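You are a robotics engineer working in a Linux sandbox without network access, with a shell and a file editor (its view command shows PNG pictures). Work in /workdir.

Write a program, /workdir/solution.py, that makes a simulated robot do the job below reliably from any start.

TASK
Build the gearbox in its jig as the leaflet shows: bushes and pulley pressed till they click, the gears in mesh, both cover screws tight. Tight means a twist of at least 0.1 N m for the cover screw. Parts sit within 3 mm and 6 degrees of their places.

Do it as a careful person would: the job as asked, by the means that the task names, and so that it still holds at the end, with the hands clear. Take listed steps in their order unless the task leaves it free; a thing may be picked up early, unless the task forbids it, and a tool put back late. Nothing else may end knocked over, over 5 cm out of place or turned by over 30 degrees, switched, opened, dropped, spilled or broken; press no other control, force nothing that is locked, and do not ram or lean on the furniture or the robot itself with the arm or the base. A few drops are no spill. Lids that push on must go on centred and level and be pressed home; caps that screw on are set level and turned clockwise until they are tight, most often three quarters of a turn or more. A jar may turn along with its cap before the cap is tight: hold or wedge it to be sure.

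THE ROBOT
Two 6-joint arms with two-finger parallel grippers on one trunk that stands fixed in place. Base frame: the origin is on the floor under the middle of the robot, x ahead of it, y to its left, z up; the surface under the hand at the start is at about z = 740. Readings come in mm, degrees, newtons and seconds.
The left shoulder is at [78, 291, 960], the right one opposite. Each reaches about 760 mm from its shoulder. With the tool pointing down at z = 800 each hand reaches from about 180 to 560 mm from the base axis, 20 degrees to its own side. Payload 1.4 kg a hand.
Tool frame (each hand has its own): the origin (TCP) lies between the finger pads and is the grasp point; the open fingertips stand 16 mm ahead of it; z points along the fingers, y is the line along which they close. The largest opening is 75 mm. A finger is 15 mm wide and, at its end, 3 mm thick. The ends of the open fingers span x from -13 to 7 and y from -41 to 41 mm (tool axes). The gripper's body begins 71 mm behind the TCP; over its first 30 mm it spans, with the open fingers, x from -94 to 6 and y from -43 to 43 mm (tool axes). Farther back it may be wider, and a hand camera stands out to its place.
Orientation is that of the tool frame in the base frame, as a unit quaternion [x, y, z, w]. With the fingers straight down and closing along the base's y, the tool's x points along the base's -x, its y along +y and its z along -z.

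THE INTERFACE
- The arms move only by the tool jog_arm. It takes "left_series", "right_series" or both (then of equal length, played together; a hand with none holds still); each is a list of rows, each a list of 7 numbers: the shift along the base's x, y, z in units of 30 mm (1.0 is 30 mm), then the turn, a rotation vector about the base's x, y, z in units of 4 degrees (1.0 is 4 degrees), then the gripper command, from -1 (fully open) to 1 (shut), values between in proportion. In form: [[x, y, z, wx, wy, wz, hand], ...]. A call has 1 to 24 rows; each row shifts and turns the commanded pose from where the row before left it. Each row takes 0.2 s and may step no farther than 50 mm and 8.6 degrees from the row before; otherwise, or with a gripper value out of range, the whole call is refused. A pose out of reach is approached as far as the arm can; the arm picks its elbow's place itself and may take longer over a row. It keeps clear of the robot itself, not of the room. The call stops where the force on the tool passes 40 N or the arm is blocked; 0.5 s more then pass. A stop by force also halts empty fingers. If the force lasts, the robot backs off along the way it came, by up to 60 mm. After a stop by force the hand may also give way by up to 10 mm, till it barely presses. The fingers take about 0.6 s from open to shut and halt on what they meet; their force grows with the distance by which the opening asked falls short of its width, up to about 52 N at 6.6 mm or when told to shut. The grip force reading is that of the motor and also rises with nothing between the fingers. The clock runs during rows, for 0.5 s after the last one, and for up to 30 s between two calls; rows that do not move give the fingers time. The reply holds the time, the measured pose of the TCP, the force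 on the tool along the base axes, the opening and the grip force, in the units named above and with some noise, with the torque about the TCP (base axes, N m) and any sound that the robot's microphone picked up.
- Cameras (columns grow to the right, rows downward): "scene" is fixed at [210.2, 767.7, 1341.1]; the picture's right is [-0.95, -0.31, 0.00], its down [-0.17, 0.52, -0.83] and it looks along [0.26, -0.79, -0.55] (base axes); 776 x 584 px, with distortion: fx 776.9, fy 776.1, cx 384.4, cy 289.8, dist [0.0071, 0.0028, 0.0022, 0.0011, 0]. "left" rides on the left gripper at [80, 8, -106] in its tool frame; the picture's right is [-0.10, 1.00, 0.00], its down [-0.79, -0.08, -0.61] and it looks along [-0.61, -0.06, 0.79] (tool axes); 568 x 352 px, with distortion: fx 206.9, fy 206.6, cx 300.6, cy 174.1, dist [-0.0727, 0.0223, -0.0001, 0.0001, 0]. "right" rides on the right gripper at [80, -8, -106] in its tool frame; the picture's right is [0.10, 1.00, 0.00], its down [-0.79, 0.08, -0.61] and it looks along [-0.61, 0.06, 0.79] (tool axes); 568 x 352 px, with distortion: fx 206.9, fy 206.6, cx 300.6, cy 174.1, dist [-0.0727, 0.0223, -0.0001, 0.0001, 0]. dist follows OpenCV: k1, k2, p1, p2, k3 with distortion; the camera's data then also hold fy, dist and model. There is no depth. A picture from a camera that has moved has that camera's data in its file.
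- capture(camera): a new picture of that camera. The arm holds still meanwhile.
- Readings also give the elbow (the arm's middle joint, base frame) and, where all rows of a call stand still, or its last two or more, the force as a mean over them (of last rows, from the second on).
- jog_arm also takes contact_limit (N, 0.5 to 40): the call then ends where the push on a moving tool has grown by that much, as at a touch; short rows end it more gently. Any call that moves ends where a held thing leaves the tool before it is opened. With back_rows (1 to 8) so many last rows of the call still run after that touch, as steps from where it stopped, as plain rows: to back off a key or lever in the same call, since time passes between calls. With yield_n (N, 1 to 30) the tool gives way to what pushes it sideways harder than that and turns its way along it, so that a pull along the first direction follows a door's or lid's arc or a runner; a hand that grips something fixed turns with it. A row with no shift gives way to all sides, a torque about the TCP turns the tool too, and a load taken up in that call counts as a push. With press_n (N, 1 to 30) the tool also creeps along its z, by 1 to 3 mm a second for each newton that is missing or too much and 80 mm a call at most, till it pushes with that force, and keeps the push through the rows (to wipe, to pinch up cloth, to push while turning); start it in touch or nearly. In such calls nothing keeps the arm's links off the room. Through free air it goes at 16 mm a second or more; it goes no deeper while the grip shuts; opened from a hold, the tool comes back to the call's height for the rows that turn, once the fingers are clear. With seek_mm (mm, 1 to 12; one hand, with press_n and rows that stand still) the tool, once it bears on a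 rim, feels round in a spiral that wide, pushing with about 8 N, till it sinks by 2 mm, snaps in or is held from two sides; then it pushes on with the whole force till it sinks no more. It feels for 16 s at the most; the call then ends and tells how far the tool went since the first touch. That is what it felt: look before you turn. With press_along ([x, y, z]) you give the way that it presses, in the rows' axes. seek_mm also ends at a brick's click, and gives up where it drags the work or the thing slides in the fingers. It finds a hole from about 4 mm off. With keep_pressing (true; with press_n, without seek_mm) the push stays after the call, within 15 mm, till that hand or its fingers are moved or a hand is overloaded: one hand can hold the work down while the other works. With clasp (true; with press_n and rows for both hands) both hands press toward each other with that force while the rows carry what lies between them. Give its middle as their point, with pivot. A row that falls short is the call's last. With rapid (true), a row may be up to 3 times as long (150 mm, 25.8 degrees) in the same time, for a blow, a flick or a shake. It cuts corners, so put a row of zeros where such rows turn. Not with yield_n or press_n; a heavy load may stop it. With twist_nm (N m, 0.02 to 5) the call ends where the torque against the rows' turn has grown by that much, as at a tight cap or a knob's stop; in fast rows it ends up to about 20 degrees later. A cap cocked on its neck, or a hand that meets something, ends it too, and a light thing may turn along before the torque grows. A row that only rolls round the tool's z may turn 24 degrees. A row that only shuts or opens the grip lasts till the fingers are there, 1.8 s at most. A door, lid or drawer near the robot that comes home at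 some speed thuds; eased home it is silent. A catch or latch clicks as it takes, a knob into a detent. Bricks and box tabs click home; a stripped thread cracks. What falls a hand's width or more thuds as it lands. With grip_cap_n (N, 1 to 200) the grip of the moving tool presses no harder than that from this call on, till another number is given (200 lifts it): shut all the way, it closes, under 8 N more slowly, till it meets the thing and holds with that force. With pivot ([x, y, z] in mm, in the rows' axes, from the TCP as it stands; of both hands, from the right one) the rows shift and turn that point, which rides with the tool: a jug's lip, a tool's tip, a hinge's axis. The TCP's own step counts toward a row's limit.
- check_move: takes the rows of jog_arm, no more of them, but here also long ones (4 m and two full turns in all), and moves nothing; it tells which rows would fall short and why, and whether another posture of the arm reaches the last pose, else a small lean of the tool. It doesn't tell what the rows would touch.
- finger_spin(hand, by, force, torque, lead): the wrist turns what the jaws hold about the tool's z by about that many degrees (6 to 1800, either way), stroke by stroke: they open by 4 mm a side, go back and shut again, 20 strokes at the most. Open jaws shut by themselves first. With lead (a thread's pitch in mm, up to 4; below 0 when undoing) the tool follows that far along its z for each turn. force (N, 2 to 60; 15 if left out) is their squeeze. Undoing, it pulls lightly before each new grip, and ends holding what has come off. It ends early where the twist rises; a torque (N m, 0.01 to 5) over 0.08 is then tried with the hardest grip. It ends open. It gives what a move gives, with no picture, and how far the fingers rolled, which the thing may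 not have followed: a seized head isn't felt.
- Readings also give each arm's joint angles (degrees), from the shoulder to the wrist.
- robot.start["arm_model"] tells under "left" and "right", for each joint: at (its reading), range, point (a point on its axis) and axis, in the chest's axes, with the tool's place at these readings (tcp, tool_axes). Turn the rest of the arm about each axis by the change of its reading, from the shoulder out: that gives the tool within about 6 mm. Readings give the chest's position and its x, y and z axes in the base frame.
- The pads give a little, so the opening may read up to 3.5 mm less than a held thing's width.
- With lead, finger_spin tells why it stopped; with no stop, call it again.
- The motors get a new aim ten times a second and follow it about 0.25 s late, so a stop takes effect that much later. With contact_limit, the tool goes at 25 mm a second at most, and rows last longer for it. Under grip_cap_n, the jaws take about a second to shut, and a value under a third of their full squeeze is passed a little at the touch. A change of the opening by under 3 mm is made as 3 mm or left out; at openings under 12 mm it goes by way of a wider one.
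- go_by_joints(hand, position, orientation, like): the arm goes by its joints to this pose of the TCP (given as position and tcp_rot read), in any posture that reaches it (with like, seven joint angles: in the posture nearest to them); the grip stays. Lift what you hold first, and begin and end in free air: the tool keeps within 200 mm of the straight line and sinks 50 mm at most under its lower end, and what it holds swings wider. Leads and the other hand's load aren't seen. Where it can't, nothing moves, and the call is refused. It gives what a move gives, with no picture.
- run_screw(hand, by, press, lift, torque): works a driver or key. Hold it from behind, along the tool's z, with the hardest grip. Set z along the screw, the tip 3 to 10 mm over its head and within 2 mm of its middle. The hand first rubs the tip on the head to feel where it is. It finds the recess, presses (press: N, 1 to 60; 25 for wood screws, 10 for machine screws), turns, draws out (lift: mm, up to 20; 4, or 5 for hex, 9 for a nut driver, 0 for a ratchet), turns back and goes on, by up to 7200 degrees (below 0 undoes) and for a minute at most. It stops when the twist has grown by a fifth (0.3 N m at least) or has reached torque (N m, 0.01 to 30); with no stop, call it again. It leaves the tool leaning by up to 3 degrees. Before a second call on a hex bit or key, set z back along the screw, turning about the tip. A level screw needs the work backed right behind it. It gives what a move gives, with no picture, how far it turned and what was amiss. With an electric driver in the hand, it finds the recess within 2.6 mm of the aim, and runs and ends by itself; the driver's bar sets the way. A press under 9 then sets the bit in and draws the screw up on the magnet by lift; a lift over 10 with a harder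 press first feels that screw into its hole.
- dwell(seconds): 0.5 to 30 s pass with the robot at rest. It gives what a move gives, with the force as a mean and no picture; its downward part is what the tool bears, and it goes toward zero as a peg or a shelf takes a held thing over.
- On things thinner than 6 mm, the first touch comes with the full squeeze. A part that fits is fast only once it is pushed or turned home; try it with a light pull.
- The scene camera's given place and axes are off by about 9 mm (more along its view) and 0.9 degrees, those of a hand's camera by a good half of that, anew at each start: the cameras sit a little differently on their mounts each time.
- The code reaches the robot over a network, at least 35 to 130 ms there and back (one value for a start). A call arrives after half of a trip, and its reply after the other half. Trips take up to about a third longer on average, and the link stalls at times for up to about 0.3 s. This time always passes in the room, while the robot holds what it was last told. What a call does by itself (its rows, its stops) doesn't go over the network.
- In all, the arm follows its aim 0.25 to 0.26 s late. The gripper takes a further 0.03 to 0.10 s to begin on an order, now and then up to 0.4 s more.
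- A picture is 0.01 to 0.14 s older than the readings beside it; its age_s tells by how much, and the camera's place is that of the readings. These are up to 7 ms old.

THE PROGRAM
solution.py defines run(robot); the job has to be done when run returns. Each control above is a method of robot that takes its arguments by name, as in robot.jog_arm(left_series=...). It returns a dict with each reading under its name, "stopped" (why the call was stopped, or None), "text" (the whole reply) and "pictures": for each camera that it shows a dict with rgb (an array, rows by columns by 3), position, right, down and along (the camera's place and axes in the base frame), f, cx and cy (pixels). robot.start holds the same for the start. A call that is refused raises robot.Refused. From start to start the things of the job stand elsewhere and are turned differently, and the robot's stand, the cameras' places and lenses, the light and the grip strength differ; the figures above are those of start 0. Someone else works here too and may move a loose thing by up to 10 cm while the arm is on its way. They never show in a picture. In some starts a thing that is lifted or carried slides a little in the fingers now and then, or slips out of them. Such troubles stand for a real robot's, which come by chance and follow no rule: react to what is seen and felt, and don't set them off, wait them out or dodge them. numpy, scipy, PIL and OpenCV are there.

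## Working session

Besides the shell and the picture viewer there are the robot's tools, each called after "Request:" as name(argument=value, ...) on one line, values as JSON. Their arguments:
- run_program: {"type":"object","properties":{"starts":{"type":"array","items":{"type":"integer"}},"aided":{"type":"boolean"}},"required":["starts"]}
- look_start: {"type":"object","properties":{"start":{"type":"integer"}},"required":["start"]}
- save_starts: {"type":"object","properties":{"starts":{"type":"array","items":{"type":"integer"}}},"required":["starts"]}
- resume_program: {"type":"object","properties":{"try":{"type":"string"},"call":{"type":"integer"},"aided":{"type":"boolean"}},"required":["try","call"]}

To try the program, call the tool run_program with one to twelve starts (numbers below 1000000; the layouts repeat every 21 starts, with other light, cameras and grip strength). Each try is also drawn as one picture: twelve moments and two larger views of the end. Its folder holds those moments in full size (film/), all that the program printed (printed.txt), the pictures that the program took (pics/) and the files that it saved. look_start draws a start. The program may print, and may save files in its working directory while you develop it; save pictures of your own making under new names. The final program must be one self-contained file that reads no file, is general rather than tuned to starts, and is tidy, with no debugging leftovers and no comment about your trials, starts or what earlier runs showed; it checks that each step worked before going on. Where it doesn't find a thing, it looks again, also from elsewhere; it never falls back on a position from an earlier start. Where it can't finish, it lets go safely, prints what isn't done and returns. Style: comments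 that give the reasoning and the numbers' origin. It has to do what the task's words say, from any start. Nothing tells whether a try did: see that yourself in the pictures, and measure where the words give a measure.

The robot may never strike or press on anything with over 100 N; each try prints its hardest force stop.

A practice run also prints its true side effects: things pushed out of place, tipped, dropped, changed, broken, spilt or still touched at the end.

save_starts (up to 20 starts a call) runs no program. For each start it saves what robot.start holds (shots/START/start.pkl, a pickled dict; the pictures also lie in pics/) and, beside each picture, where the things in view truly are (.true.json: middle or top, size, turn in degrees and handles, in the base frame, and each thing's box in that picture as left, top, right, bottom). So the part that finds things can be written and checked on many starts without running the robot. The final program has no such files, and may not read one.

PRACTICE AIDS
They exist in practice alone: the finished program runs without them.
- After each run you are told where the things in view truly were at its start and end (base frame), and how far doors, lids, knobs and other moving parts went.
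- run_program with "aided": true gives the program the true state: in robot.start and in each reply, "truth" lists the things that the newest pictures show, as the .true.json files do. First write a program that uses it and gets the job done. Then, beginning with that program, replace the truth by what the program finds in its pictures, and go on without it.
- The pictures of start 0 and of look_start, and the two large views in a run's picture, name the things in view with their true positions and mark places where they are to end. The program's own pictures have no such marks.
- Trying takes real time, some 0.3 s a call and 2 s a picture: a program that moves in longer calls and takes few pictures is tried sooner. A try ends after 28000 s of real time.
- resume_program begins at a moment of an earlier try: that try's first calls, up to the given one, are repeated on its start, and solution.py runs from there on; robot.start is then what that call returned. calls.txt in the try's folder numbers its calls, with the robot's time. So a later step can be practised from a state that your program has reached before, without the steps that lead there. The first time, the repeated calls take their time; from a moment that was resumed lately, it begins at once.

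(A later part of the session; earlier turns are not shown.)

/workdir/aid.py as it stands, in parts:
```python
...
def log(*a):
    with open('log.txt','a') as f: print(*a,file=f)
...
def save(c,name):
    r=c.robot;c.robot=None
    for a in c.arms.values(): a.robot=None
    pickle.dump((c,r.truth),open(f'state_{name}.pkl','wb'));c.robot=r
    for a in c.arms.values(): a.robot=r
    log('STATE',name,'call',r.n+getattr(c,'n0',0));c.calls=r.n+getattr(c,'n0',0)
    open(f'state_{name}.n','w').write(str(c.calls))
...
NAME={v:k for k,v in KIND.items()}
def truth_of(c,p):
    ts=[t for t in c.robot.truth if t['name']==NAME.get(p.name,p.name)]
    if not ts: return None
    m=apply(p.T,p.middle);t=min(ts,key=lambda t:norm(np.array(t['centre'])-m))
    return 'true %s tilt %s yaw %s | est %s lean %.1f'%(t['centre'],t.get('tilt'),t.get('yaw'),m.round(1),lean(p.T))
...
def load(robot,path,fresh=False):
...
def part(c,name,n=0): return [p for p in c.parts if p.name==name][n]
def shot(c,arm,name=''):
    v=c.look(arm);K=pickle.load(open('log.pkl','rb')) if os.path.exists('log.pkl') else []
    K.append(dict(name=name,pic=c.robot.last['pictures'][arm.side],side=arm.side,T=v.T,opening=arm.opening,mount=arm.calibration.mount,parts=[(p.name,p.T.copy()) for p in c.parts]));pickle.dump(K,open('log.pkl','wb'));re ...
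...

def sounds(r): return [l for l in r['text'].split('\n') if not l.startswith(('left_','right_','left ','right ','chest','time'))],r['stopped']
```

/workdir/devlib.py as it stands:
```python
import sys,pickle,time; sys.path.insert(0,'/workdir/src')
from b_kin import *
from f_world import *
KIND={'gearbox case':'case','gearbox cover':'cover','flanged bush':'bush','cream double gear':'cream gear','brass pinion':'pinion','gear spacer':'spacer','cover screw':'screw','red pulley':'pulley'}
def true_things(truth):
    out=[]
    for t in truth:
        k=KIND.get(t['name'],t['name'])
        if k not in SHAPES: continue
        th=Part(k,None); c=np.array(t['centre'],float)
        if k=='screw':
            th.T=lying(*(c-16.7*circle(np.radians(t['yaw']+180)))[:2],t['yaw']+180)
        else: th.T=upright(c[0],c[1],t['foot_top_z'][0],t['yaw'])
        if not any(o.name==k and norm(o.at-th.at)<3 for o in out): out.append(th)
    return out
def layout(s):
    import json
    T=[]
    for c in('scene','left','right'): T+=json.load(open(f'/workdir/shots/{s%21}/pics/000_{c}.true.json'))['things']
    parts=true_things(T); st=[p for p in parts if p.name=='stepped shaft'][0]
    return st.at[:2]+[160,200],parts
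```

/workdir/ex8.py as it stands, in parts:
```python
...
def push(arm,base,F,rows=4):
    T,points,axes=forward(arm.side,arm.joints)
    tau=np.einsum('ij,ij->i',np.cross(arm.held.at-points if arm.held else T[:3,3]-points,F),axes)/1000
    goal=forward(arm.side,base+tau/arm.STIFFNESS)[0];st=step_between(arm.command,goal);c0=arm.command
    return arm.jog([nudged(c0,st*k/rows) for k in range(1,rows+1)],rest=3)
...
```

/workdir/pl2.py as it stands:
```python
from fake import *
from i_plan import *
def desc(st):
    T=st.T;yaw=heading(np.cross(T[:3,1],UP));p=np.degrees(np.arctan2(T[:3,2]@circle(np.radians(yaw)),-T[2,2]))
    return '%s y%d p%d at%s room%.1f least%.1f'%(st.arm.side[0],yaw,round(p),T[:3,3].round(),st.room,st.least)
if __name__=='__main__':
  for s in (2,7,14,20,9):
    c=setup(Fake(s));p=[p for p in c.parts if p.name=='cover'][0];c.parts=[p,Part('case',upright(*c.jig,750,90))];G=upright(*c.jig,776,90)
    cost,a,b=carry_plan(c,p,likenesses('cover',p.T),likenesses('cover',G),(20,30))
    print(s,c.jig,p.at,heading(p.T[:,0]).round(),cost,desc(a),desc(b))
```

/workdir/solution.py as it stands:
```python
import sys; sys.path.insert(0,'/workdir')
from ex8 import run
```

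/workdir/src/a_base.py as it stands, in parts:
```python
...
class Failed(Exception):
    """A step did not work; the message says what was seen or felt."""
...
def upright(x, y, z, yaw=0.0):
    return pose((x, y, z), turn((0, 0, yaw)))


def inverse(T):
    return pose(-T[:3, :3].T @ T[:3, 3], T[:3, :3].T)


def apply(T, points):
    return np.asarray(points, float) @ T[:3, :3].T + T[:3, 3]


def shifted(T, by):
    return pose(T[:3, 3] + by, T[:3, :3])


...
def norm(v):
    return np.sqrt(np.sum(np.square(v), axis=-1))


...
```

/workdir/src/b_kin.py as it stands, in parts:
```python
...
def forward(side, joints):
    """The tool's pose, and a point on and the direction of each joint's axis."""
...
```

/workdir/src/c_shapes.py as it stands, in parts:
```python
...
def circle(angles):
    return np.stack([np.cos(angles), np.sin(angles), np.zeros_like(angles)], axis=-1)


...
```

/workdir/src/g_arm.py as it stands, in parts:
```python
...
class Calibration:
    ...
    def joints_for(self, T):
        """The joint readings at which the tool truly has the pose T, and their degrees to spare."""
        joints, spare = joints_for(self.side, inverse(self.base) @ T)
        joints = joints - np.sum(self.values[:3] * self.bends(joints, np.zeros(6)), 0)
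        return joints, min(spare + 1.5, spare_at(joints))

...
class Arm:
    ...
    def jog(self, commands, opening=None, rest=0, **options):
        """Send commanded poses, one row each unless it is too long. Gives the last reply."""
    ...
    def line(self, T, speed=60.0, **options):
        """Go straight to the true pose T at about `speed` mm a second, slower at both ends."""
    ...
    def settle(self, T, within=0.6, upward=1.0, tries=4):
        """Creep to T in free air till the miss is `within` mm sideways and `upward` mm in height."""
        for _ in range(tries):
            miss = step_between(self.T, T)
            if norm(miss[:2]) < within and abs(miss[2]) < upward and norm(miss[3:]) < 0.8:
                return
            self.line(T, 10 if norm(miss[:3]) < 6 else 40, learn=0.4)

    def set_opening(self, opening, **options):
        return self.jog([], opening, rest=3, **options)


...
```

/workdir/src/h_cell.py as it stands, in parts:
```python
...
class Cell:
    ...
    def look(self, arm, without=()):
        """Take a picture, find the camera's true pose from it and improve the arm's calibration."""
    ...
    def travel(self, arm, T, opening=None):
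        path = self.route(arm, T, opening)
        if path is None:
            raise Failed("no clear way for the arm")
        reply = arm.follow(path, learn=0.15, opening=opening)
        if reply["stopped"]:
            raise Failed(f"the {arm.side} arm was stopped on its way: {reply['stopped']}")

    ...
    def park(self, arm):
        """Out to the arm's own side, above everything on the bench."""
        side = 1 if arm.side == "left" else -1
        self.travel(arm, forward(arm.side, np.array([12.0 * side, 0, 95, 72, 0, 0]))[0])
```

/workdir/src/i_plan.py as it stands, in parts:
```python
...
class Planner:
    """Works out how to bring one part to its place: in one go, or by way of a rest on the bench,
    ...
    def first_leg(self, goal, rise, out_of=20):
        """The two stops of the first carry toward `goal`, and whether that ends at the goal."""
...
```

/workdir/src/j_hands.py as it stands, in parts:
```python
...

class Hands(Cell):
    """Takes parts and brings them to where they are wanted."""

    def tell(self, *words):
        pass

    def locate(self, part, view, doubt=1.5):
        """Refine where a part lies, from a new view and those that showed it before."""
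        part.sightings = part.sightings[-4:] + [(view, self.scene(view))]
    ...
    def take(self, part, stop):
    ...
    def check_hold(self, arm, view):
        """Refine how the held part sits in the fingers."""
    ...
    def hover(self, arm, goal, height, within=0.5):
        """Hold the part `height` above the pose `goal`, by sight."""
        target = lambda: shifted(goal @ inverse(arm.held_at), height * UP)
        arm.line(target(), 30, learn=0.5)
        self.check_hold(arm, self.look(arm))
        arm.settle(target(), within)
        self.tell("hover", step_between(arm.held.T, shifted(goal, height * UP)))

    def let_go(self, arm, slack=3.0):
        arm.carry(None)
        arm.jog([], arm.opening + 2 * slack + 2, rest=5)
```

```bash
cd /workdir; cat runs/017*/log.txt
```

```text
l y-7 p25 at[344. 279. 764.] room12.4 least0.5 l y-30 p25 at[537.  42. 776.] room6.4 least0.3 True
locate 362 [-0.28  0.05 -0.17 -0.02  0.03 -0.06] 0.855072463768116 [ 0.62  0.49 -0.    0.   -0.   -0.  ]
locate 334 [ 0.11  0.15 -0.11 -0.05 -0.02  0.08] 0.852112676056338 [ 0.06 -0.07 -0.    0.   -0.   -0.  ]
at grasp [ 0.76  0.46 -0.58  0.11  0.27 -0.04]
opening 13.6 14.1 346 [ 0.08  0.04 -0.12 -0.04  0.    0.04] [ 0.11  0.42  0.21 -0.17  0.33 -0.03]
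lifted [ 0.17  0.55  0.   -0.03  0.01  0.05] [ 0.1  -0.21 -0.09  0.07 -0.12 -0.03]
in hand bush 0.89 [-0.4   0.14 -0.04 -0.04 -0.11  0.02] cam 388 [-0.14 -0.09 -0.23  0.02  0.   -0.03]
true [348.0, 278.0, 766.0] tilt 0 yaw 52.0 | est [347.7 278.4 767. ] lean 0.1
in hand bush 0.89 [-0.44  0.06  0.03  0.01 -0.1  -0.  ] cam 714 [ 0.84  0.32  0.85 -0.06 -0.11  0.08]
in hand bush 0.85 [-0.31 -0.09 -0.12  0.02 -0.07 -0.01] cam 780 [ 0.47  0.26  0.69 -0.02 -0.12 -0.05]
hover [-0.39 -0.05  0.58  0.07  0.13  0.07]
true [541.0, 40.0, 767.0] tilt 0 yaw 30.0 | est [541.   40.2 767.2] lean 0.3 [-3.8  2.3  0.7] [ 0.14 -0.26 -0.11  0.19 -0.17 -0.02]
STATE bush call 68
[-0.9  -0.35 -5.86  0.33  0.12  0.07] [ 0.21 -0.11  0.74]
true [541.0, 40.0, 765.0] tilt 0 yaw 30.0 | est [540.7  40.1 765.5] lean 0.4
F 2 [ 1.49 -0.45 -2.35  0.57 -0.31  0.04] [ 0.42 -0.53  0.51]
true [539.0, 40.0, 762.0] tilt 1 yaw 30.0 | est [539.   40.2 762.3] lean 0.7
in hand bush 0.88 [-0.3  -0.02 -0.24  0.   -0.06 -0.  ] cam 815 [ 0.32 -0.34  0.75 -0.05 -0.09  0.06]
F 4 [ 2.13 -0.78 -0.23  0.31 -0.67 -0.18] [-0.66  0.4   3.22]
true [539.0, 40.0, 760.0] tilt 1 yaw 30.0 | est [538.9  40.6 760.9] lean 0.6
in hand bush 0.97 [-0.39 -0.09 -0.17  0.   -0.02 -0.  ] cam 805 [ 0.74 -0.05  1.28 -0.09 -0.17 -0.04]
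F 7 [ 2.51 -0.37  0.71  0.4  -0.79 -0.18] [0.18 0.23 5.64]
true [539.0, 40.0, 760.0] tilt 1 yaw 30.0 | est [538.9  40.5 760.7] lean 0.7
in hand bush 0.94 [-0.36 -0.04 -0.23  0.   -0.06 -0.  ] cam 803 [ 0.97  0.2   1.88 -0.13 -0.26  0.03]
F 10 [ 2.92 -0.62  1.94  0.56 -0.69 -0.1 ] [ 1.47 -1.07  9.9 ]
true [539.0, 40.0, 760.0] tilt 1 yaw 30.0 | est [538.2  40.8 760.1] lean 0.9
in hand bush 0.91 [-0.4  -0.01 -0.25  0.01 -0.07 -0.  ] cam 438 [ 0.49  0.1   2.34 -0.22 -0.25  0.16]
F 14 [ 4.38 -0.93  3.01  0.43 -1.23 -0.24] [ 0.95 -0.67 12.85]
true [539.0, 40.0, 760.0] tilt 1 yaw 31.0 | est [535.8  41.  756. ] lean 1.3
in hand bush 1.0 [-0.36 -0.   -0.25  0.   -0.06 -0.  ] cam 0 [0. 0. 0. 0. 0. 0.]
F 18 [ 5.79 -0.19  4.6   0.68 -1.56 -0.22] [ 0.94 -0.76 16.56]
true [539.0, 40.0, 760.0] tilt 1 yaw 31.0 | est [534.4  40.3 754.4] lean 1.7
in hand bush 1.0 [-0.37 -0.02 -0.25  0.   -0.06 -0.  ] cam 0 [0. 0. 0. 0. 0. 0.]
  !! jog_arm 34 ['heard: snap'] None
F 22 [ 6.66  0.39  6.65  0.82 -1.83 -0.07] [ 0.76 -0.5  18.95]
true [540.0, 40.0, 759.0] tilt 1 yaw 31.0 | est [533.6  39.7 752.3] lean 2.0
in hand bush 0.0 [0. 0. 0. 0. 0. 0.] cam 0 [0. 0. 0. 0. 0. 0.]
  !! jog_arm 36 ['stops so far: 1', 'stopped in row 7 (left hand): the arm was blocked; the commanded pose is now the measured one'] stopped in row 7 (left hand): the arm was blocked; the commanded pose is now the measured one
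F 26 [ 1.99  1.75  1.07  0.96 -0.85 -0.18] [ 0.61  0.1  22.31]
true [540.0, 40.0, 759.0] tilt 0 yaw 31.0 | est [539.6  40.2 759.1] lean 1.2
in hand bush 0.88 [-0.54  0.02 -0.3  -0.01 -0.04  0.  ] cam 801 [ 1.18  1.48  0.88  0.02 -0.16  0.16]
  !! jog_arm 38 ['stops so far: 2', 'stopped in row 10 (left hand): the arm was blocked; the commanded pose is now the measured one'] stopped in row 10 (left hand): the arm was blocked; the commanded pose is now the measured one
F 30 [ 1.44  2.1   1.28  1.03 -0.85 -0.16] [ 0.01  1.34 27.42]
true [540.0, 40.0, 759.0] tilt 0 yaw 32.0 | est [539.9  40.  759.5] lean 1.3
in hand bush 0.85 [-0.56  0.16 -0.37 -0.02 -0.07  0.01] cam 796 [ 0.81  1.57  1.48 -0.03 -0.13  0.26]
  !! jog_arm 40 ['stops so far: 2'] None
F 0 [ 1.29  1.11  0.28  0.72 -0.86 -0.23] [-0.68  0.6   1.51]
true [540.0, 40.0, 759.0] tilt 0 yaw 32.0 | est [539.9  40.1 759.6] lean 1.1
in hand bush 0.85 [-0.62  0.12 -0.35 -0.02 -0.05  0.01] cam 799 [ 0.77  1.02  0.5  -0.09 -0.15  0.13]
```

```bash
cd /workdir
python3 - <<'E'
s=open('src/g_arm.py').read()
s=s.replace('''    def set_opening(self''','''    def push(self, force, rows=3, start=None, **options):
        """Bear on what is under the hand with a force given in base axes, by as much command as the
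        soft joints need for it. A plain overshoot would push some 30 degrees aslant."""
        start = joints_for(self.side, self.command)[0] if start is None else start
        T, points, axes = forward(self.side, self.joints)
        at = apply(T, self.held_at[:3, 3] if self.held and self.held.reach < 40 else (0, 0, 12))
        bend = np.sum(np.cross(at - points, force) * axes, axis=1) / 1000 / self.STIFFNESS
        return self.jog([forward(self.side, start + bend * n / rows)[0] for n in range(1, rows + 1)], rest=1, **options)

    def set_opening(self''')
open('src/g_arm.py','w').write(s)
s=open('src/j_hands.py').read()
s=s.replace('''    def let_go(self''','''    def lower(self, arm, goal, height, speed=12, **options):
        """Send the held part straight to `height` above `goal`; gives the height that it got to."""
        arm.line(shifted(goal @ inverse(arm.held_at), height * UP), speed, **options)
        return arm.held.at[2] - goal[2, 3]

    def thread(self, arm, goal, mouth, force=4.0):
        """Start the held part into its hole, or onto its shaft, which it meets `mouth` mm above `goal`.

        The arm is too soft to slide a part about, so it sets it down, bears on it to let the chamfers
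        guide it, and lifts it to try again a little aside. Gives the goal as it was found."""
        for number, aside in enumerate(SEARCH):
            aim = shifted(goal, aside)
            if number % 4 == 0:
                self.hover(arm, aim, mouth + 3)
            else:
                self.lower(arm, aim, mouth + 3, learn=0.2)
                arm.settle(shifted(aim @ inverse(arm.held_at), (mouth + 2.5) * UP), 0.6, 1.2, 2)
            self.lower(arm, aim, mouth - 1.5, 8)
            met = arm.held.at - goal[:3, 3]
            arm.push(-force * UP)
            self.tell("try", number, aside[:2], met, arm.held.at - goal[:3, 3], arm.force)
            if arm.held.at[2] - goal[2, 3] < mouth - 3.2:
                return shifted(goal, (arm.held.at - goal[:3, 3]) * [0.5, 0.5, 0])
            self.lower(arm, aim, mouth + 3, 20)
        raise Failed(f"the {arm.held.name} would not go in")

    def press_home(self, arm):
        """Press till the snap is heard. The kit's push fits take up to 25 N."""
        start = joints_for(arm.side, arm.command)[0]
        for force in (16, 30, 35):
            reply = arm.push(-force * UP, 5, start)
            self.tell("press", force, arm.force)
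            arm.jog([forward(arm.side, start)[0]], rest=1)
            if "snap" in reply["text"] or "click" in reply["text"]:
                return True
        return False

    def let_go(self''')
s=s.replace('''class Hands(Cell):''','''# Where to try a part that misses its hole: the chamfers catch it from about a millimetre off.
SEARCH = np.vstack([np.zeros((2, 3)), 1.2 * circle(np.radians([0, 180, 60, 240, 120, 300])),
                    2.3 * circle(np.radians(np.arange(12) * 150))])


class Hands(Cell):''')
open('src/j_hands.py','w').write(s)
E
cat > ex9.py <<'E'
from aid import *
from pl2 import desc
def fetch(c,p,G,rise,out=20):
    a,b,fin=Planner(c,p).first_leg(G,rise,out);log('=====',p.name,desc(a),desc(b),fin);arm=a.arm
    o=c.arms[OTHER[arm.side]]
    if abs(o.at[1])<300: c.park(o)
    c.take(p,a);log(truth_of(c,p))
    c.travel(arm,shifted(b.part_T@inverse(arm.held_at),rise*UP));c.check_hold(arm,c.look(arm))
    return arm,b.part_T
def leave(c,arm,p,goal,rise):
    c.let_go(arm);p.T=goal;arm.line(shifted(arm.T,rise*UP),30);v=shot(c,arm,p.name);log(truth_of(c,p));p.sure='shaft' not in p.name
def run(robot):
    c=load(robot,'/workdir/runs/016_start0/state_case.pkl')
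    case=part(c,'case');case.T=upright(*c.jig,750,90)
    for n,y in((1,31.5),(0,0),(2,-31.5)):
        p=part(c,'bush',n);arm,G=fetch(c,p,upright(c.jig[0],c.jig[1]+y,752),25)
        g=c.thread(arm,G,6);log(c.lower(arm,g,0));log(c.press_home(arm));leave(c,arm,p,G,25)
    save(c,'bushes')
    for name,y in(('stepped shaft',31.5),('short shaft',0),('black shaft',-31.5)):
        p=part(c,name);arm,G=fetch(c,p,upright(c.jig[0],c.jig[1]+y,752),30,25)
        g=c.thread(arm,G,14);log(c.lower(arm,g,-3),arm.force);shot(c,arm,'down');log(truth_of(c,p));leave(c,arm,p,G,30)
    save(c,'shafts')
E
sed -i 's/from ex[0-9]* import/from ex9 import/' solution.py; python3 -c "import ex9"
```

```text
(no output)
```

Request:
resume_program(try="016_start0", call=49, aided=true)

```text
start 0: the program ran to its end; ended at 292 s after 158 calls; force stops 0; side effects: none; picture: runs/018_start0/film.png
truly, at the start (base frame, mm): gearbox case middle [391.0, 157.0, 753.0], turned -94.0 degrees; stepped shaft middle [380.0, -160.0, 774.0], turned -90.0 degrees; short shaft middle [415.0, -160.0, 767.0], turned -90.0 degrees; black shaft middle [450.0, -160.0, 777.0], turned -90.0 degrees; brass pinion middle [394.0, -211.0, 753.0], turned 7.0 degrees; cream double gear middle [415.0, 25.0, 753.0], turned 174.0 degrees; gear spacer middle [403.0, -34.0, 744.0], turned 98.0 degrees; blue gear middle [612.0, -216.0, 748.0], turned -130.0 degrees; gearbox cover middle [556.0, 287.0, 751.0], turned 40.0 degrees; flanged bush middle [338.0, -68.0, 747.0], turned -143.0 degrees; flanged bush middle [347.0, 279.0, 747.0], turned 52.0 degrees; flanged bush middle [534.0, -105.0, 747.0], turned -109.0 degrees; cover screw middle [457.0, 132.0, 744.0], turned 156.0 degrees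; cover screw middle [626.0, 36.0, 744.0], turned -154.0 degrees; red pulley middle [584.0, 177.0, 747.0], turned 82.0 degrees; long socket screw middle [384.0, -272.0, 806.0], turned -90.0 degrees
truly, at the end (base frame, mm): gearbox case middle [540.0, 40.0, 763.0], turned -90.0 degrees; stepped shaft middle [540.0, 72.0, 782.0], turned -60.0 degrees; short shaft middle [540.0, 40.0, 775.0], turned -71.0 degrees; black shaft middle [539.0, 9.0, 785.0], turned -79.0 degrees; brass pinion middle [394.0, -211.0, 753.0], turned 7.0 degrees; cream double gear middle [415.0, 25.0, 753.0], turned 174.0 degrees; gear spacer middle [403.0, -34.0, 744.0], turned 98.0 degrees; blue gear middle [612.0, -216.0, 748.0], turned -130.0 degrees; gearbox cover middle [556.0, 287.0, 751.0], turned 40.0 degrees; flanged bush middle [540.0, 40.0, 759.0], turned -120.0 degrees; flanged bush middle [540.0, 72.0, 759.0], turned 31.0 degrees; flanged bush middle [479.0, -77.0, 747.0], turned -107.0 degrees; cover screw middle [457.0, 133.0, 744.0], turned 89.0 degrees; cover screw middle [626.0, 36.0, 744.0], turned -154.0 degrees; red pulley middle [584.0, 177.0, 747.0], turned 82.0 degrees; red cross screwdriver middle [599.0, -110.0, 797.0], turned -90.0 degrees
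```

```bash
cd /workdir; grep -v "^in hand\|^locate\|^at grasp\|^lifted" runs/018*/log.txt
```

```text
===== bush l y-7 p20 at[344. 279. 764.] room12.3 least0.4 l y-30 p20 at[538.  73. 776.] room6.3 least0.3 True
opening 13.6 14.1 345 [-0.15 -0.19  0.1  -0.09 -0.03  0.01] [-1.07  1.09  0.39 -0.16  0.05  0.  ]
true [348.0, 278.0, 768.0] tilt 0 yaw 52.0 | est [349.2 278.4 767.8] lean 0.5
hover [ 0.1  -0.48  0.9  -0.15  0.15 -0.21]
try 0 [0. 0.] [ 0.43 -0.61  6.88] [-1.49  0.39 -0.15] [-1.7  0.4  3.8]
0.4696327164165268
press 16 [ 0.7 -0.6 14.8]
  !! jog_arm 22 ['heard: snap'] None
press 30 [ 4.  -2.1 26.2]
True
true [540.0, 72.0, 759.0] tilt 0 yaw 31.0 | est [540.   71.5 759. ] lean 0.0
===== bush l y-53 p25 at[336. -65. 764.] room12.4 least0.2 l y-30 p25 at[537.  42. 776.] room6.4 least0.3 True
opening 13.9 14.1 343 [ 0.44  0.45  0.07 -0.01 -0.05 -0.07] [ 0.45 -0.91  0.29 -0.08  0.05 -0.28]
true [339.0, -67.0, 767.0] tilt 1 yaw -143.0 | est [338.1 -66.9 767. ] lean 0.4
hover [-0.7   0.9  -0.49  0.08 -0.08  0.14]
try 0 [0. 0.] [-0.76 -0.37  4.04] [-1.67  0.25  0.37] [ 0.7 -1.4  3.1]
1.3636776328769429
  !! jog_arm 48 ['heard: snap'] None
press 16 [ 1.6 -1.1 16.1]
True
true [540.0, 40.0, 759.0] tilt 0 yaw -120.0 | est [540.  40. 759.] lean 0.0
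===== bush r y1 p35 at[ 529. -105.  763.] room12.6 least0.2 r y29 p35 at[536.   6. 775.] room6.3 least0.3 True
opening 0.0 14.1 561 [-0.38  0.6   0.13  0.03  0.01  0.08] [ 0.12 -0.87 -0.21  0.22  0.02 -0.09]
true [479.0, -77.0, 747.0] tilt 0 yaw -107.0 | est [ 533.1 -104.4  764.4] lean 0.5
hover [-0.24 -0.19  0.32 -0.05 -0.12 -0.16]
try 0 [0. 0.] [-0.37 -0.17  4.19] [-4.23 -2.76 -3.65] [0.3 0.5 1.8]
-0.01801327252962892
  !! jog_arm 72 ['stops so far: 1', 'stopped in row 6 (right hand): the arm was blocked (hand on something outside); the commanded pose is now the measured one'] stopped in row 6 (right hand): the arm was blocked (hand on something outside); the commanded pose is now the measured one
press 16 [ 0.9  0.5 -0.5]
  !! jog_arm 73 ['stops so far: 1'] None
  !! jog_arm 74 ['stops so far: 2', 'stopped in row 8 (right hand): the arm was blocked (hand on something outside); the commanded pose is now the measured one'] stopped in row 8 (right hand): the arm was blocked (hand on something outside); the commanded pose is now the measured one
press 30 [-2.3 -0.8  0.5]
  !! jog_arm 75 ['stops so far: 2'] None
  !! jog_arm 76 ['stops so far: 3', 'stopped in row 10 (right hand): the arm was blocked (hand on something outside); the commanded pose is now the measured one'] stopped in row 10 (right hand): the arm was blocked (hand on something outside); the commanded pose is now the measured one
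press 35 [-2.3 -0.9  0.6]
  !! jog_arm 77 ['stops so far: 3'] None
False
  !! jog_arm 78 ['stops so far: 3'] None
  !! jog_arm 79 ['stops so far: 3'] None
true [540.0, 40.0, 759.0] tilt 0 yaw -120.0 | est [540.    8.5 759. ] lean 0.0
STATE bushes call 129
===== stepped shaft l y-60 p30 at[ 378. -156.  792.] room15.1 least0.3 l y-30 p30 at[536.  74. 800.] room16.6 least0.2 True
  !! jog_arm 81 ['stops so far: 3'] None
  !! jog_arm 82 ['stops so far: 3'] None
  !! jog_arm 84 ['stops so far: 3'] None
  !! jog_arm 86 ['stops so far: 3'] None
  !! jog_arm 87 ['stops so far: 3'] None
  !! jog_arm 88 ['stops so far: 3'] None
  !! jog_arm 89 ['stops so far: 3'] None
  !! jog_arm 90 ['stops so far: 3'] None
  !! jog_arm 91 ['stops so far: 3'] None
opening 6.8 8.0 297 [ 0.09 -0.19 -0.11 -0.01  0.02 -0.08] [-4.03 -0.29  0.04  0.13 -0.5  -0.1 ]
  !! jog_arm 93 ['stops so far: 3'] None
true [380.0, -161.0, 799.0] tilt 0 yaw -90.0 | est [ 380.4 -161.5  799.7] lean 0.6
  !! jog_arm 95 ['stops so far: 3'] None
  !! jog_arm 97 ['stops so far: 3'] None
  !! jog_arm 99 ['stops so far: 3'] None
hover [-0.07  0.17  0.47  0.22 -0.13  0.11]
  !! jog_arm 100 ['stops so far: 3'] None
  !! jog_arm 101 ['stops so far: 3'] None
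try 0 [0. 0.] [-0.22 -0.46 12.61] [-1.39  0.19  3.76] [-0.1  1.4  0.2]
  !! jog_arm 102 ['stops so far: 3'] None
-0.09501229704653724 [-1.7  0.4  2.5]
true [540.0, 72.0, 782.0] tilt 1 yaw -60.0 | est [540.3  71.6 782.5] lean 0.5
  !! jog_arm 104 ['stops so far: 3'] None
  !! jog_arm 105 ['stops so far: 3'] None
true [540.0, 72.0, 782.0] tilt 0 yaw -60.0 | est [540.   71.5 782. ] lean 0.0
===== short shaft l y-50 p35 at[ 412. -156.  790.] room12.5 least0.3 l y-30 p35 at[536.  43. 798.] room7.8 least0.2 True
  !! jog_arm 107 ['stops so far: 3'] None
  !! jog_arm 109 ['stops so far: 3'] None
  !! jog_arm 111 ['stops so far: 3'] None
  !! jog_arm 112 ['stops so far: 3'] None
  !! jog_arm 113 ['stops so far: 3'] None
  !! jog_arm 114 ['stops so far: 3'] None
opening 6.5 8.0 340 [ 0.09  0.17 -0.14 -0.01  0.01  0.02] [-0.28  0.01  0.03 -0.06  0.01  0.16]
  !! jog_arm 116 ['stops so far: 3'] None
true [416.0, -161.0, 791.0] tilt 0 yaw -90.0 | est [ 416.2 -161.7  790.8] lean 0.6
  !! jog_arm 118 ['stops so far: 3'] None
  !! jog_arm 120 ['stops so far: 3'] None
  !! jog_arm 122 ['stops so far: 3'] None
  !! jog_arm 123 ['stops so far: 3'] None
  !! jog_arm 124 ['stops so far: 3'] None
  !! jog_arm 125 ['stops so far: 3'] None
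hover [-0.86 -0.71 -0.86  0.05 -0.   -0.02]
  !! jog_arm 126 ['stops so far: 3'] None
  !! jog_arm 127 ['stops so far: 3'] None
try 0 [0. 0.] [ 0.64  0.35 13.58] [-0.35  0.88  5.96] [ 1.6 -1.5  0.8]
  !! jog_arm 128 ['stops so far: 3'] None
-0.07405458645609997 [-1.5 -0.1  2.9]
true [540.0, 40.0, 775.0] tilt 0 yaw -70.0 | est [540.8  39.5 775.5] lean 0.2
  !! jog_arm 130 ['stops so far: 3'] None
  !! jog_arm 131 ['stops so far: 3'] None
true [540.0, 40.0, 775.0] tilt 0 yaw -71.0 | est [540.  40. 775.] lean 0.0
===== black shaft r y20 p35 at[ 445. -162.  794.] room21.6 least0.2 r y29 p35 at[536.   6. 802.] room14.1 least0.3 True
  !! jog_arm 133 ['stops so far: 3'] None
  !! jog_arm 134 ['stops so far: 3'] None
  !! jog_arm 136 ['stops so far: 3'] None
  !! jog_arm 138 ['stops so far: 3'] None
  !! jog_arm 139 ['stops so far: 3'] None
  !! jog_arm 140 ['stops so far: 3'] None
opening 6.8 8.0 551 [ 0.17  0.07 -0.25 -0.04  0.   -0.06] [ 0.35  0.71 -0.56 -0.14 -0.08  0.03]
  !! jog_arm 142 ['stops so far: 3'] None
true [448.0, -161.0, 798.0] tilt 1 yaw -90.0 | est [ 447.4 -161.   797.5] lean 0.5
  !! jog_arm 144 ['stops so far: 3'] None
  !! jog_arm 146 ['stops so far: 3'] None
  !! jog_arm 148 ['stops so far: 3'] None
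  !! jog_arm 149 ['stops so far: 3'] None
  !! jog_arm 150 ['stops so far: 3'] None
  !! jog_arm 151 ['stops so far: 3'] None
hover [ 2.11 -1.18  1.94  0.04 -0.13 -0.15]
  !! jog_arm 152 ['stops so far: 3'] None
  !! jog_arm 153 ['stops so far: 3'] None
try 0 [0. 0.] [-0.29  2.15 15.85] [-5.83 -1.52  4.77] [-1.3 -0.4  3.2]
  !! jog_arm 154 ['stops so far: 3'] None
0.26685487021586596 [3.4 2.1 2.2]
true [538.0, 9.0, 785.0] tilt 0 yaw -79.0 | est [538.2   8.7 784.7] lean 0.3
  !! jog_arm 156 ['stops so far: 3'] None
  !! jog_arm 157 ['stops so far: 3'] None
true [539.0, 9.0, 785.0] tilt 0 yaw -79.0 | est [540.    8.5 785. ] lean 0.0
STATE shafts call 207
```

```bash
cd /workdir && grep "^locate\|^at grasp\|^=====\|^in hand" runs/018*/log.txt | cut -c1-130 | sed -n 15,45p; python3 - <<'E'
s=open('aid.py').read()
s=s.replace("'chest','time'","'chest','time','stops so'")
s+='''
from pl2 import desc
class Moved(Exception): pass
def fetch(c,p,G,rise,out=20):
    for k in range(4):
        a,b,fin=Planner(c,p).first_leg(G,rise,out);log('=====',p.name,desc(a),desc(b),fin);arm=a.arm
        o=c.arms[OTHER[arm.side]]
        if abs(o.at[1])<300: c.park(o)
        c.travel(arm,shifted(a.T,a.rise*UP),a.opening);c.look(arm,[p])
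        ts=[np.array(t['centre']) for t in c.robot.truth if t['name']==NAME.get(p.name,p.name)]
        ts=[t for t in ts if not any(q is not p and norm(apply(q.T,q.middle)-t)<5 for q in c.parts)]
        t=min(ts,key=lambda t:norm(t-p.at));d=(t-apply(p.T,p.middle))*[1,1,0]
        if norm(d)>4: log('MOVED',d);p.T=shifted(p.T,d);p.sightings=[];continue
        c.take(p,a);log(truth_of(c,p))
        c.travel(arm,shifted(b.part_T@inverse(arm.held_at),b.rise*UP));c.check_hold(arm,c.look(arm))
        if fin: return arm,b.part_T
        c.hover(arm,b.part_T,4);c.lower(arm,b.part_T,-1.5);leave(c,arm,p,b.part_T,15)
def leave(c,arm,p,goal,rise):
    c.let_go(arm);p.T=goal;arm.line(shifted(arm.T,rise*UP),30);v=shot(c,arm,p.name);log(truth_of(c,p));p.sure='shaft' not in p.name and p.name!='screw'
'''
open('aid.py','w').write(s)
s=open('pl2.py').read()
s=s.replace("from fake import *\n","import sys;sys.path.insert(0,'/workdir/src')\n").replace("if __name__=='__main__':","if __name__=='__main__':\n  from fake import *")
open('pl2.py','w').write(s)
s=open('src/j_hands.py').read()
s=s.replace("self.lower(arm, aim, mouth - 1.5, 8)","self.lower(arm, aim, mouth - 3, 10)")
open('src/j_hands.py','w').write(s)
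E
cat > ex9.py <<'E'
from aid import *
def run(robot):
    c=load(robot,'/workdir/runs/016_start0/state_case.pkl')
    case=part(c,'case');case.T=upright(*c.jig,750,90)
    for n,y in((1,31.5),(0,0),(2,-31.5)):
        p=part(c,'bush',n);arm,G=fetch(c,p,upright(c.jig[0],c.jig[1]+y,752),25)
        g=c.thread(arm,G,6);log(c.lower(arm,g,0));log(c.press_home(arm));leave(c,arm,p,G,25)
    save(c,'bushes')
    for name,y in(('stepped shaft',31.5),('short shaft',0),('black shaft',-31.5)):
        p=part(c,name);arm,G=fetch(c,p,upright(c.jig[0],c.jig[1]+y,752),30,25)
        g=c.thread(arm,G,14);log(c.lower(arm,g,-3),arm.force);leave(c,arm,p,G,30)
    save(c,'shafts')
    for name,y,z,mouth in(('cream gear',0,766,32),('pinion',31.5,766,46)):
        p=part(c,name);arm,G=fetch(c,p,upright(c.jig[0],c.jig[1]+y,z),mouth+8)
        g=c.thread(arm,G,mouth);log(c.lower(arm,g,-3),arm.force);shot(c,arm,'down');log(truth_of(c,p))
        c.goal=G;c.arm=arm.side
        if name=='pinion': save(c,'pinion')
        leave(c,arm,p,G,45)
E
python3 -c "import ex9"
```

```text
===== bush r y1 p35 at[ 529. -105.  763.] room12.6 least0.2 r y29 p35 at[536.   6. 775.] room6.3 least0.3 True
locate 564 [-1.18 -0.1   0.16 -0.11 -0.15  0.05] 0.0 [0. 0. 0. 0. 0. 0.]
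locate 530 [-0.08  0.28  0.15  0.03  0.    0.1 ] 0.0 [0. 0. 0. 0. 0. 0.]
at grasp [-0.6   0.04  0.29 -0.19  0.03  0.  ]
in hand bush 0.03 [-0.11  0.03 -0.09 -0.   -0.01  0.  ] cam 545 [-0.23  0.19  0.03  0.02 -0.02  0.02]
in hand bush 0.05 [-0.    0.01  0.   -0.   -0.    0.  ] cam 624 [ 0.23 -0.11  0.42 -0.02 -0.02 -0.1 ]
in hand bush 0.0 [ 0. -0. -0. -0. -0. -0.] cam 588 [-0.01 -0.24  0.26  0.01 -0.02 -0.03]
===== stepped shaft l y-60 p30 at[ 378. -156.  792.] room15.1 least0.3 l y-30 p30 at[536.  74. 800.] room16.6 least0.2 True
at grasp [ 1.06 -2.86  1.37 -0.48 -0.27  0.05]
in hand stepped shaft 0.8 [-0.91  0.12  0.25 -0.02 -0.58  0.01] cam 312 [-0.17 -0.19  0.02 -0.03  0.02 -0.02]
in hand stepped shaft 0.58 [-0.75 -0.01 -0.13  0.03 -0.31 -0.02] cam 732 [ 0.89  0.19  0.89 -0.03 -0.17 -0.06]
in hand stepped shaft 0.67 [-0.53  0.02 -0.14  0.09 -0.15 -0.05] cam 782 [ 0.12  0.12  0.16 -0.03 -0.05 -0.03]
===== short shaft l y-50 p35 at[ 412. -156.  790.] room12.5 least0.3 l y-30 p35 at[536.  43. 798.] room7.8 least0.2 True
at grasp [ 0.08 -0.16 -0.18  0.07 -0.02 -0.24]
in hand short shaft 0.7 [-0.63  0.12  0.25  0.02 -0.38 -0.01] cam 366 [ 0.41 -0.21 -0.03 -0.06 -0.01 -0.03]
in hand short shaft 0.81 [-0.55  0.04  0.35 -0.03 -0.45  0.02] cam 609 [ 0.34  0.46  0.59 -0.09 -0.04 -0.01]
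in hand short shaft 0.73 [-0.81 -0.02 -0.03  0.03 -0.3  -0.02] cam 717 [ 0.23  0.33  0.18 -0.07  0.02 -0.04]
===== black shaft r y20 p35 at[ 445. -162.  794.] room21.6 least0.2 r y29 p35 at[536.   6. 802.] room14.1 least0.3 True
at grasp [-0.38 -0.29  0.05 -0.08 -0.06 -0.07]
in hand black shaft 0.8 [ 0.57  0.48  0.57 -0.11 -0.06  0.09] cam 505 [ 0.51  0.21  0.06 -0.05 -0.09 -0.08]
in hand black shaft 0.85 [ 0.26  0.5   0.17 -0.1  -0.01  0.08] cam 537 [ 0.21 -0.    0.29  0.01 -0.03 -0.07]
in hand black shaft 0.66 [ 0.33  0.4   0.26 -0.07 -0.02  0.06] cam 549 [-0.19  0.26  0.37  0.03 -0.04 -0.03]
```

Request:
resume_program(try="016_start0", call=49, aided=true)

```text
start 0: the program ran to its end; ended at 428 s after 248 calls; force stops 0; side effects: none; picture: runs/019_start0/film.png
truly, at the start (base frame, mm): gearbox case middle [391.0, 157.0, 753.0], turned -94.0 degrees; stepped shaft middle [380.0, -160.0, 774.0], turned -90.0 degrees; short shaft middle [415.0, -160.0, 767.0], turned -90.0 degrees; black shaft middle [450.0, -160.0, 777.0], turned -90.0 degrees; brass pinion middle [394.0, -211.0, 753.0], turned 7.0 degrees; cream double gear middle [415.0, 25.0, 753.0], turned 174.0 degrees; gear spacer middle [403.0, -34.0, 744.0], turned 98.0 degrees; blue gear middle [612.0, -216.0, 748.0], turned -130.0 degrees; gearbox cover middle [556.0, 287.0, 751.0], turned 40.0 degrees; flanged bush middle [338.0, -68.0, 747.0], turned -143.0 degrees; flanged bush middle [347.0, 279.0, 747.0], turned 52.0 degrees; flanged bush middle [534.0, -105.0, 747.0], turned -109.0 degrees; cover screw middle [457.0, 132.0, 744.0], turned 156.0 degrees; cover screw middle [626.0, 36.0, 744.0], turned -154.0 degrees; red pulley middle [584.0, 177.0, 747.0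], turned 82.0 degrees; long socket screw middle [384.0, -272.0, 806.0], turned -90.0 degrees
truly, at the end (base frame, mm): gearbox case middle [540.0, 40.0, 763.0], turned -90.0 degrees; stepped shaft middle [551.0, 87.0, 773.0], turned -59.0 degrees; short shaft middle [415.0, -160.0, 767.0], turned -101.0 degrees; black shaft middle [541.0, 8.0, 785.0], turned -79.0 degrees; brass pinion middle [398.0, -238.0, 753.0], turned -28.0 degrees; cream double gear middle [420.0, 13.0, 753.0], turned 175.0 degrees; gear spacer middle [403.0, -34.0, 744.0], turned 98.0 degrees; blue gear middle [612.0, -216.0, 748.0], turned -130.0 degrees; gearbox cover middle [556.0, 287.0, 751.0], turned 40.0 degrees; flanged bush middle [540.0, 40.0, 760.0], turned -156.0 degrees; flanged bush middle [540.0, 72.0, 759.0], turned 31.0 degrees; flanged bush middle [541.0, 8.0, 760.0], turned -101.0 degrees; cover screw middle [457.0, 133.0, 744.0], turned 89.0 degrees; cover screw middle [626.0, 36.0, 744.0], turned -154.0 degrees; red pulley middle [584.0, 177.0, 747.0], turned 82.0 degrees; red cross screwdriver middle [599.0, -110.0, 797.0], turned -90.0 degrees
```

```bash
cd /workdir; grep -v "^in hand\|^locate\|^lifted\|^opening" runs/019*/log.txt | cut -c1-150
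```

```text
===== bush l y-7 p20 at[344. 279. 764.] room12.3 least0.4 l y-30 p20 at[538.  73. 776.] room6.3 least0.3 True
at grasp [ 0.22  0.42 -0.09 -0.05  0.02  0.19]
true [350.0, 278.0, 767.0] tilt 0 yaw 52.0 | est [350.3 278.4 767.5] lean 0.5
hover [ 0.76 -1.45  1.71 -0.12 -0.05 -0.01]
try 0 [0. 0.] [ 1.71 -0.29  5.94] [ 1.37 -0.66  4.07] [-0.6 -0.1  4.7]
try 1 [0. 0.] [ 3.05 -0.81  5.81] [ 1.57 -1.62  3.82] [0.4 0.2 5.6]
try 2 [1.2 0. ] [0.56 0.49 4.12] [-1.4   0.83 -0.15] [ 1.9 -0.4  4.4]
0.5511368948818927
press 16 [ 3.  -1.3 16.5]
  !! jog_arm 38 ['heard: snap'] None
press 30 [ 2.8 -1.5 27.1]
True
true [540.0, 72.0, 759.0] tilt 0 yaw 32.0 | est [540.   71.5 759. ] lean 0.0
===== bush l y-53 p25 at[336. -65. 764.] room12.4 least0.2 l y-30 p25 at[537.  42. 776.] room6.4 least0.3 True
at grasp [ 0.38 -0.04  0.79  0.12  0.02 -0.03]
true [339.0, -68.0, 766.0] tilt 0 yaw -143.0 | est [338.6 -68.  766.1] lean 0.2
hover [ 0.69 -0.55 -0.13 -0.12 -0.15  0.04]
try 0 [0. 0.] [-0.7  -0.01  3.21] [-1.26 -0.17 -0.06] [ 1.1 -0.7  3.2]
0.9245512477024249
press 16 [ 2.7 -1.3 16.1]
  !! jog_arm 68 ['stopped in row 6 (left hand): the arm was blocked (hand on something outside); the commanded pose is now the measured one'] stopped 
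press 30 [-2.3  3.   3. ]
  !! jog_arm 70 ['stopped in row 8 (left hand): the arm was blocked (hand on something outside); the commanded pose is now the measured one'] stopped 
press 35 [-5.1  4.2  0.6]
False
true [540.0, 40.0, 760.0] tilt 0 yaw -120.0 | est [540.  40. 759.] lean 0.0
===== bush r y1 p35 at[ 529. -105.  763.] room12.6 least0.2 r y29 p35 at[536.   6. 775.] room6.3 least0.3 True
MOVED [-55.  28.   0.]
===== bush r y21 p30 at[475. -79. 764.] room9.9 least0.2 r y29 p30 at[536.   6. 776.] room6.5 least0.4 True
at grasp [-0.08  0.01 -0.01 -0.01 -0.09  0.05]
true [478.0, -76.0, 766.0] tilt 1 yaw -107.0 | est [478.1 -76.4 765.8] lean 0.4
hover [-0.48 -0.08 -0.52  0.08  0.06  0.  ]
try 0 [0. 0.] [0.18 0.57 4.4 ] [-1.   -0.49  0.75] [3.  1.8 3.2]
1.2413634805383253
  !! jog_arm 96 ['heard: snap'] None
press 16 [ 1.   1.4 17.1]
  !! jog_arm 97 ['heard: pop'] None
True
true [540.0, 9.0, 760.0] tilt 0 yaw -98.0 | est [540.    8.5 759. ] lean 0.0
STATE bushes call 149
===== stepped shaft l y-60 p30 at[ 378. -156.  792.] room15.1 least0.3 l y-30 p30 at[536.  74. 800.] room16.6 least0.2 True
at grasp [ 4.39 -6.83 16.71 -0.58 -0.37  0.09]
true [379.0, -159.0, 785.0] tilt 1 yaw -101.0 | est [ 379.4 -159.7  785.2] lean 1.3
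hover [ 7.2  -7.02 11.92 -0.36 -0.42 -0.13]
try 0 [0. 0.] [-7.05  6.72  4.76] [-7.65  6.52  3.26] [-2.   1.7 10.9]
3.620504590918131 [-2.1  2.2 11.4]
true [532.0, 80.0, 788.0] tilt 0 yaw -70.0 | est [540.   71.5 782. ] lean 0.0
===== short shaft l y-50 p35 at[ 412. -156.  790.] room12.5 least0.3 l y-30 p35 at[536.  43. 798.] room7.8 least0.2 True
at grasp [10.26 -3.29 -6.33 -0.37 -1.24  0.67]
true [416.0, -161.0, 767.0] tilt 6 yaw -86.0 | est [ 413.6 -158.8  767.6] lean 0.7
hover [ 5.93 -6.23 14.42 -0.31 -0.31 -0.21]
try 0 [0. 0.] [-5.37  5.51 -4.57] [-19.75  12.52 -20.21] [-0.1  0.4  1.5]
-20.294703877313395 [ 1.5 -0.5 -0.6]
true [415.0, -160.0, 767.0] tilt 0 yaw -88.0 | est [540.  40. 775.] lean 0.0
===== black shaft r y20 p35 at[ 445. -162.  794.] room21.6 least0.2 r y29 p35 at[536.   6. 802.] room14.1 least0.3 True
at grasp [ 0.69  0.13 -0.38  0.03 -0.09  0.04]
true [451.0, -160.0, 801.0] tilt 0 yaw -90.0 | est [ 450.3 -159.7  799.9] lean 0.3
hover [ 0.45  0.95  0.81  0.13 -0.16 -0.01]
try 0 [0. 0.] [-0.42 -0.04 12.85] [-2.64 -1.79  1.31] [-2.1 -1.9  1.2]
-0.8062738100743445 [-2.4 -1.5  1.7]
true [540.0, 8.0, 785.0] tilt 0 yaw -79.0 | est [540.    8.5 785. ] lean 0.0
STATE shafts call 234
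===== cream gear l y-36 p25 at[412.  27. 768.] room17.1 least0.2 l y-10 p25 at[537.  41. 794.] room5.9 least0.4 True
at grasp [  3.77 -12.3   -8.22  -2.48  -0.61  -0.59]
true [420.0, 13.0, 753.0] tilt 0 yaw 175.0 | est [416.9   8.8 757.3] lean 2.6
hover [14.06 -6.86 27.18 -1.08 -1.88  0.08]
try 0 [0. 0.] [-15.55   7.62  -0.78] [-26.89  13.46 -13.16] [ 0.7 -0.9  0.7]
-15.042060816001822 [-4.4  3.7  6.1]
true [420.0, 13.0, 753.0] tilt 0 yaw 175.0 | est [515.2  52.8 765.6] lean 1.4
true [420.0, 13.0, 753.0] tilt 0 yaw 175.0 | est [540.  40. 779.] lean 0.0
===== pinion l y-62 p45 at[ 391. -205.  767.] room12.8 least0.2 l y-19 p45 at[534.  74. 793.] room5.9 least0.2 True
MOVED [-3. -4.  0.]
===== pinion l y-73 p40 at[ 389. -209.  768.] room10.9 least0.4 l y-19 p40 at[534.  74. 794.] room5.9 least0.2 True
at grasp [ 1.77 -0.61  8.57  0.74  0.34  0.06]
  !! jog_arm 230 ['stopped in row 3 (left hand): the held thing left the tool; the commanded pose is now the measured one'] stopped in row 3 (left han
true [398.0, -238.0, 753.0] tilt 0 yaw -28.0 | est [ 392.5 -216.5  772.1] lean 1.2
hover [-1.11 -1.3  -0.01 -0.13  0.05  0.16]
try 0 [0. 0.] [ 0.07  1.45 41.91] [-19.91  11.4   17.92] [-0.6  0.4 -0.9]
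-3.9179136322898103 [-0.8  0.5 -0.2]
true [398.0, -238.0, 753.0] tilt 0 yaw -28.0 | est [529.6  77.1 774.9] lean 0.3
STATE pinion call 294
true [398.0, -238.0, 753.0] tilt 0 yaw -28.0 | est [540.   71.5 779. ] lean 0.0
```

```bash
cd /workdir; grep "^lifted\|^=====\|!!" runs/019*/log.txt | cut -c1-260; sed -n 112,124p runs/019*/calls.txt
```

```text
===== bush l y-7 p20 at[344. 279. 764.] room12.3 least0.4 l y-30 p20 at[538.  73. 776.] room6.3 least0.3 True
lifted [-2.28  0.28 -0.56  0.08  0.37  0.  ] [ 0.11 -0.27 -0.11  0.21 -0.25 -0.05]
  !! jog_arm 38 ['heard: snap'] None
===== bush l y-53 p25 at[336. -65. 764.] room12.4 least0.2 l y-30 p25 at[537.  42. 776.] room6.4 least0.3 True
lifted [ 0.34 -0.24  1.04 -0.25 -0.19 -0.04] [ 0.   -0.31 -0.07  0.17 -0.03  0.  ]
  !! jog_arm 68 ['stopped in row 6 (left hand): the arm was blocked (hand on something outside); the commanded pose is now the measured one'] stopped in row 6 (left hand): the arm was blocked (hand on something outside); the commanded pose is now the measured 
  !! jog_arm 70 ['stopped in row 8 (left hand): the arm was blocked (hand on something outside); the commanded pose is now the measured one'] stopped in row 8 (left hand): the arm was blocked (hand on something outside); the commanded pose is now the measured 
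===== bush r y1 p35 at[ 529. -105.  763.] room12.6 least0.2 r y29 p35 at[536.   6. 775.] room6.3 least0.3 True
===== bush r y21 p30 at[475. -79. 764.] room9.9 least0.2 r y29 p30 at[536.   6. 776.] room6.5 least0.4 True
lifted [ 0.86  0.54  1.58 -0.01 -0.23 -0.09] [ 0.1  -0.3   0.55 -0.58 -0.1  -0.05]
  !! jog_arm 96 ['heard: snap'] None
  !! jog_arm 97 ['heard: pop'] None
===== stepped shaft l y-60 p30 at[ 378. -156.  792.] room15.1 least0.3 l y-30 p30 at[536.  74. 800.] room16.6 least0.2 True
lifted [ 1.25 -0.41 14.39  1.06  0.64 -0.06] [ 0.68  0.33 -3.    3.   -0.37 -0.58]
===== short shaft l y-50 p35 at[ 412. -156.  790.] room12.5 least0.3 l y-30 p35 at[536.  43. 798.] room7.8 least0.2 True
lifted [ 0.39 -2.98 24.99  0.12  0.2  -0.01] [ 1.27  2.29 -3.    3.    0.39 -0.91]
===== black shaft r y20 p35 at[ 445. -162.  794.] room21.6 least0.2 r y29 p35 at[536.   6. 802.] room14.1 least0.3 True
lifted [-0.36 -0.33  1.26 -0.16  0.18 -0.06] [ 0.05 -0.27  0.35 -0.4  -0.05 -0.1 ]
===== cream gear l y-36 p25 at[412.  27. 768.] room17.1 least0.2 l y-10 p25 at[537.  41. 794.] room5.9 least0.4 True
lifted [-1.33  9.99 16.74  2.38  0.73  0.78] [-0.66  1.91 -3.   -0.09 -2.27  0.79]
===== pinion l y-62 p45 at[ 391. -205.  767.] room12.8 least0.2 l y-19 p45 at[534.  74. 793.] room5.9 least0.2 True
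===== pinion l y-73 p40 at[ 389. -209.  768.] room10.9 least0.4 l y-19 p40 at[534.  74. 794.] room5.9 least0.2 True
  !! jog_arm 230 ['stopped in row 3 (left hand): the held thing left the tool; the commanded pose is now the measured one'] stopped in row 3 (left hand): the held thing left the tool; the commanded pose is now the measured one
lifted [-2.62  0.33  0.19 -0.97 -0.54 -0.14] [ 0.48  0.53 -1.5   1.57 -0.4  -0.45]
112 158.2 s jog_arm
113 159.6 s jog_arm
114 160.3 s jog_arm
115 162.1 s jog_arm
116 163.4 s jog_arm
117 165.6 s jog_arm
118 166.6 s jog_arm
119 168.7 s jog_arm
120 169.6 s jog_arm
121 171.0 s jog_arm
122 173.0 s jog_arm
123 173.0 s capture
124 177.8 s jog_arm
```

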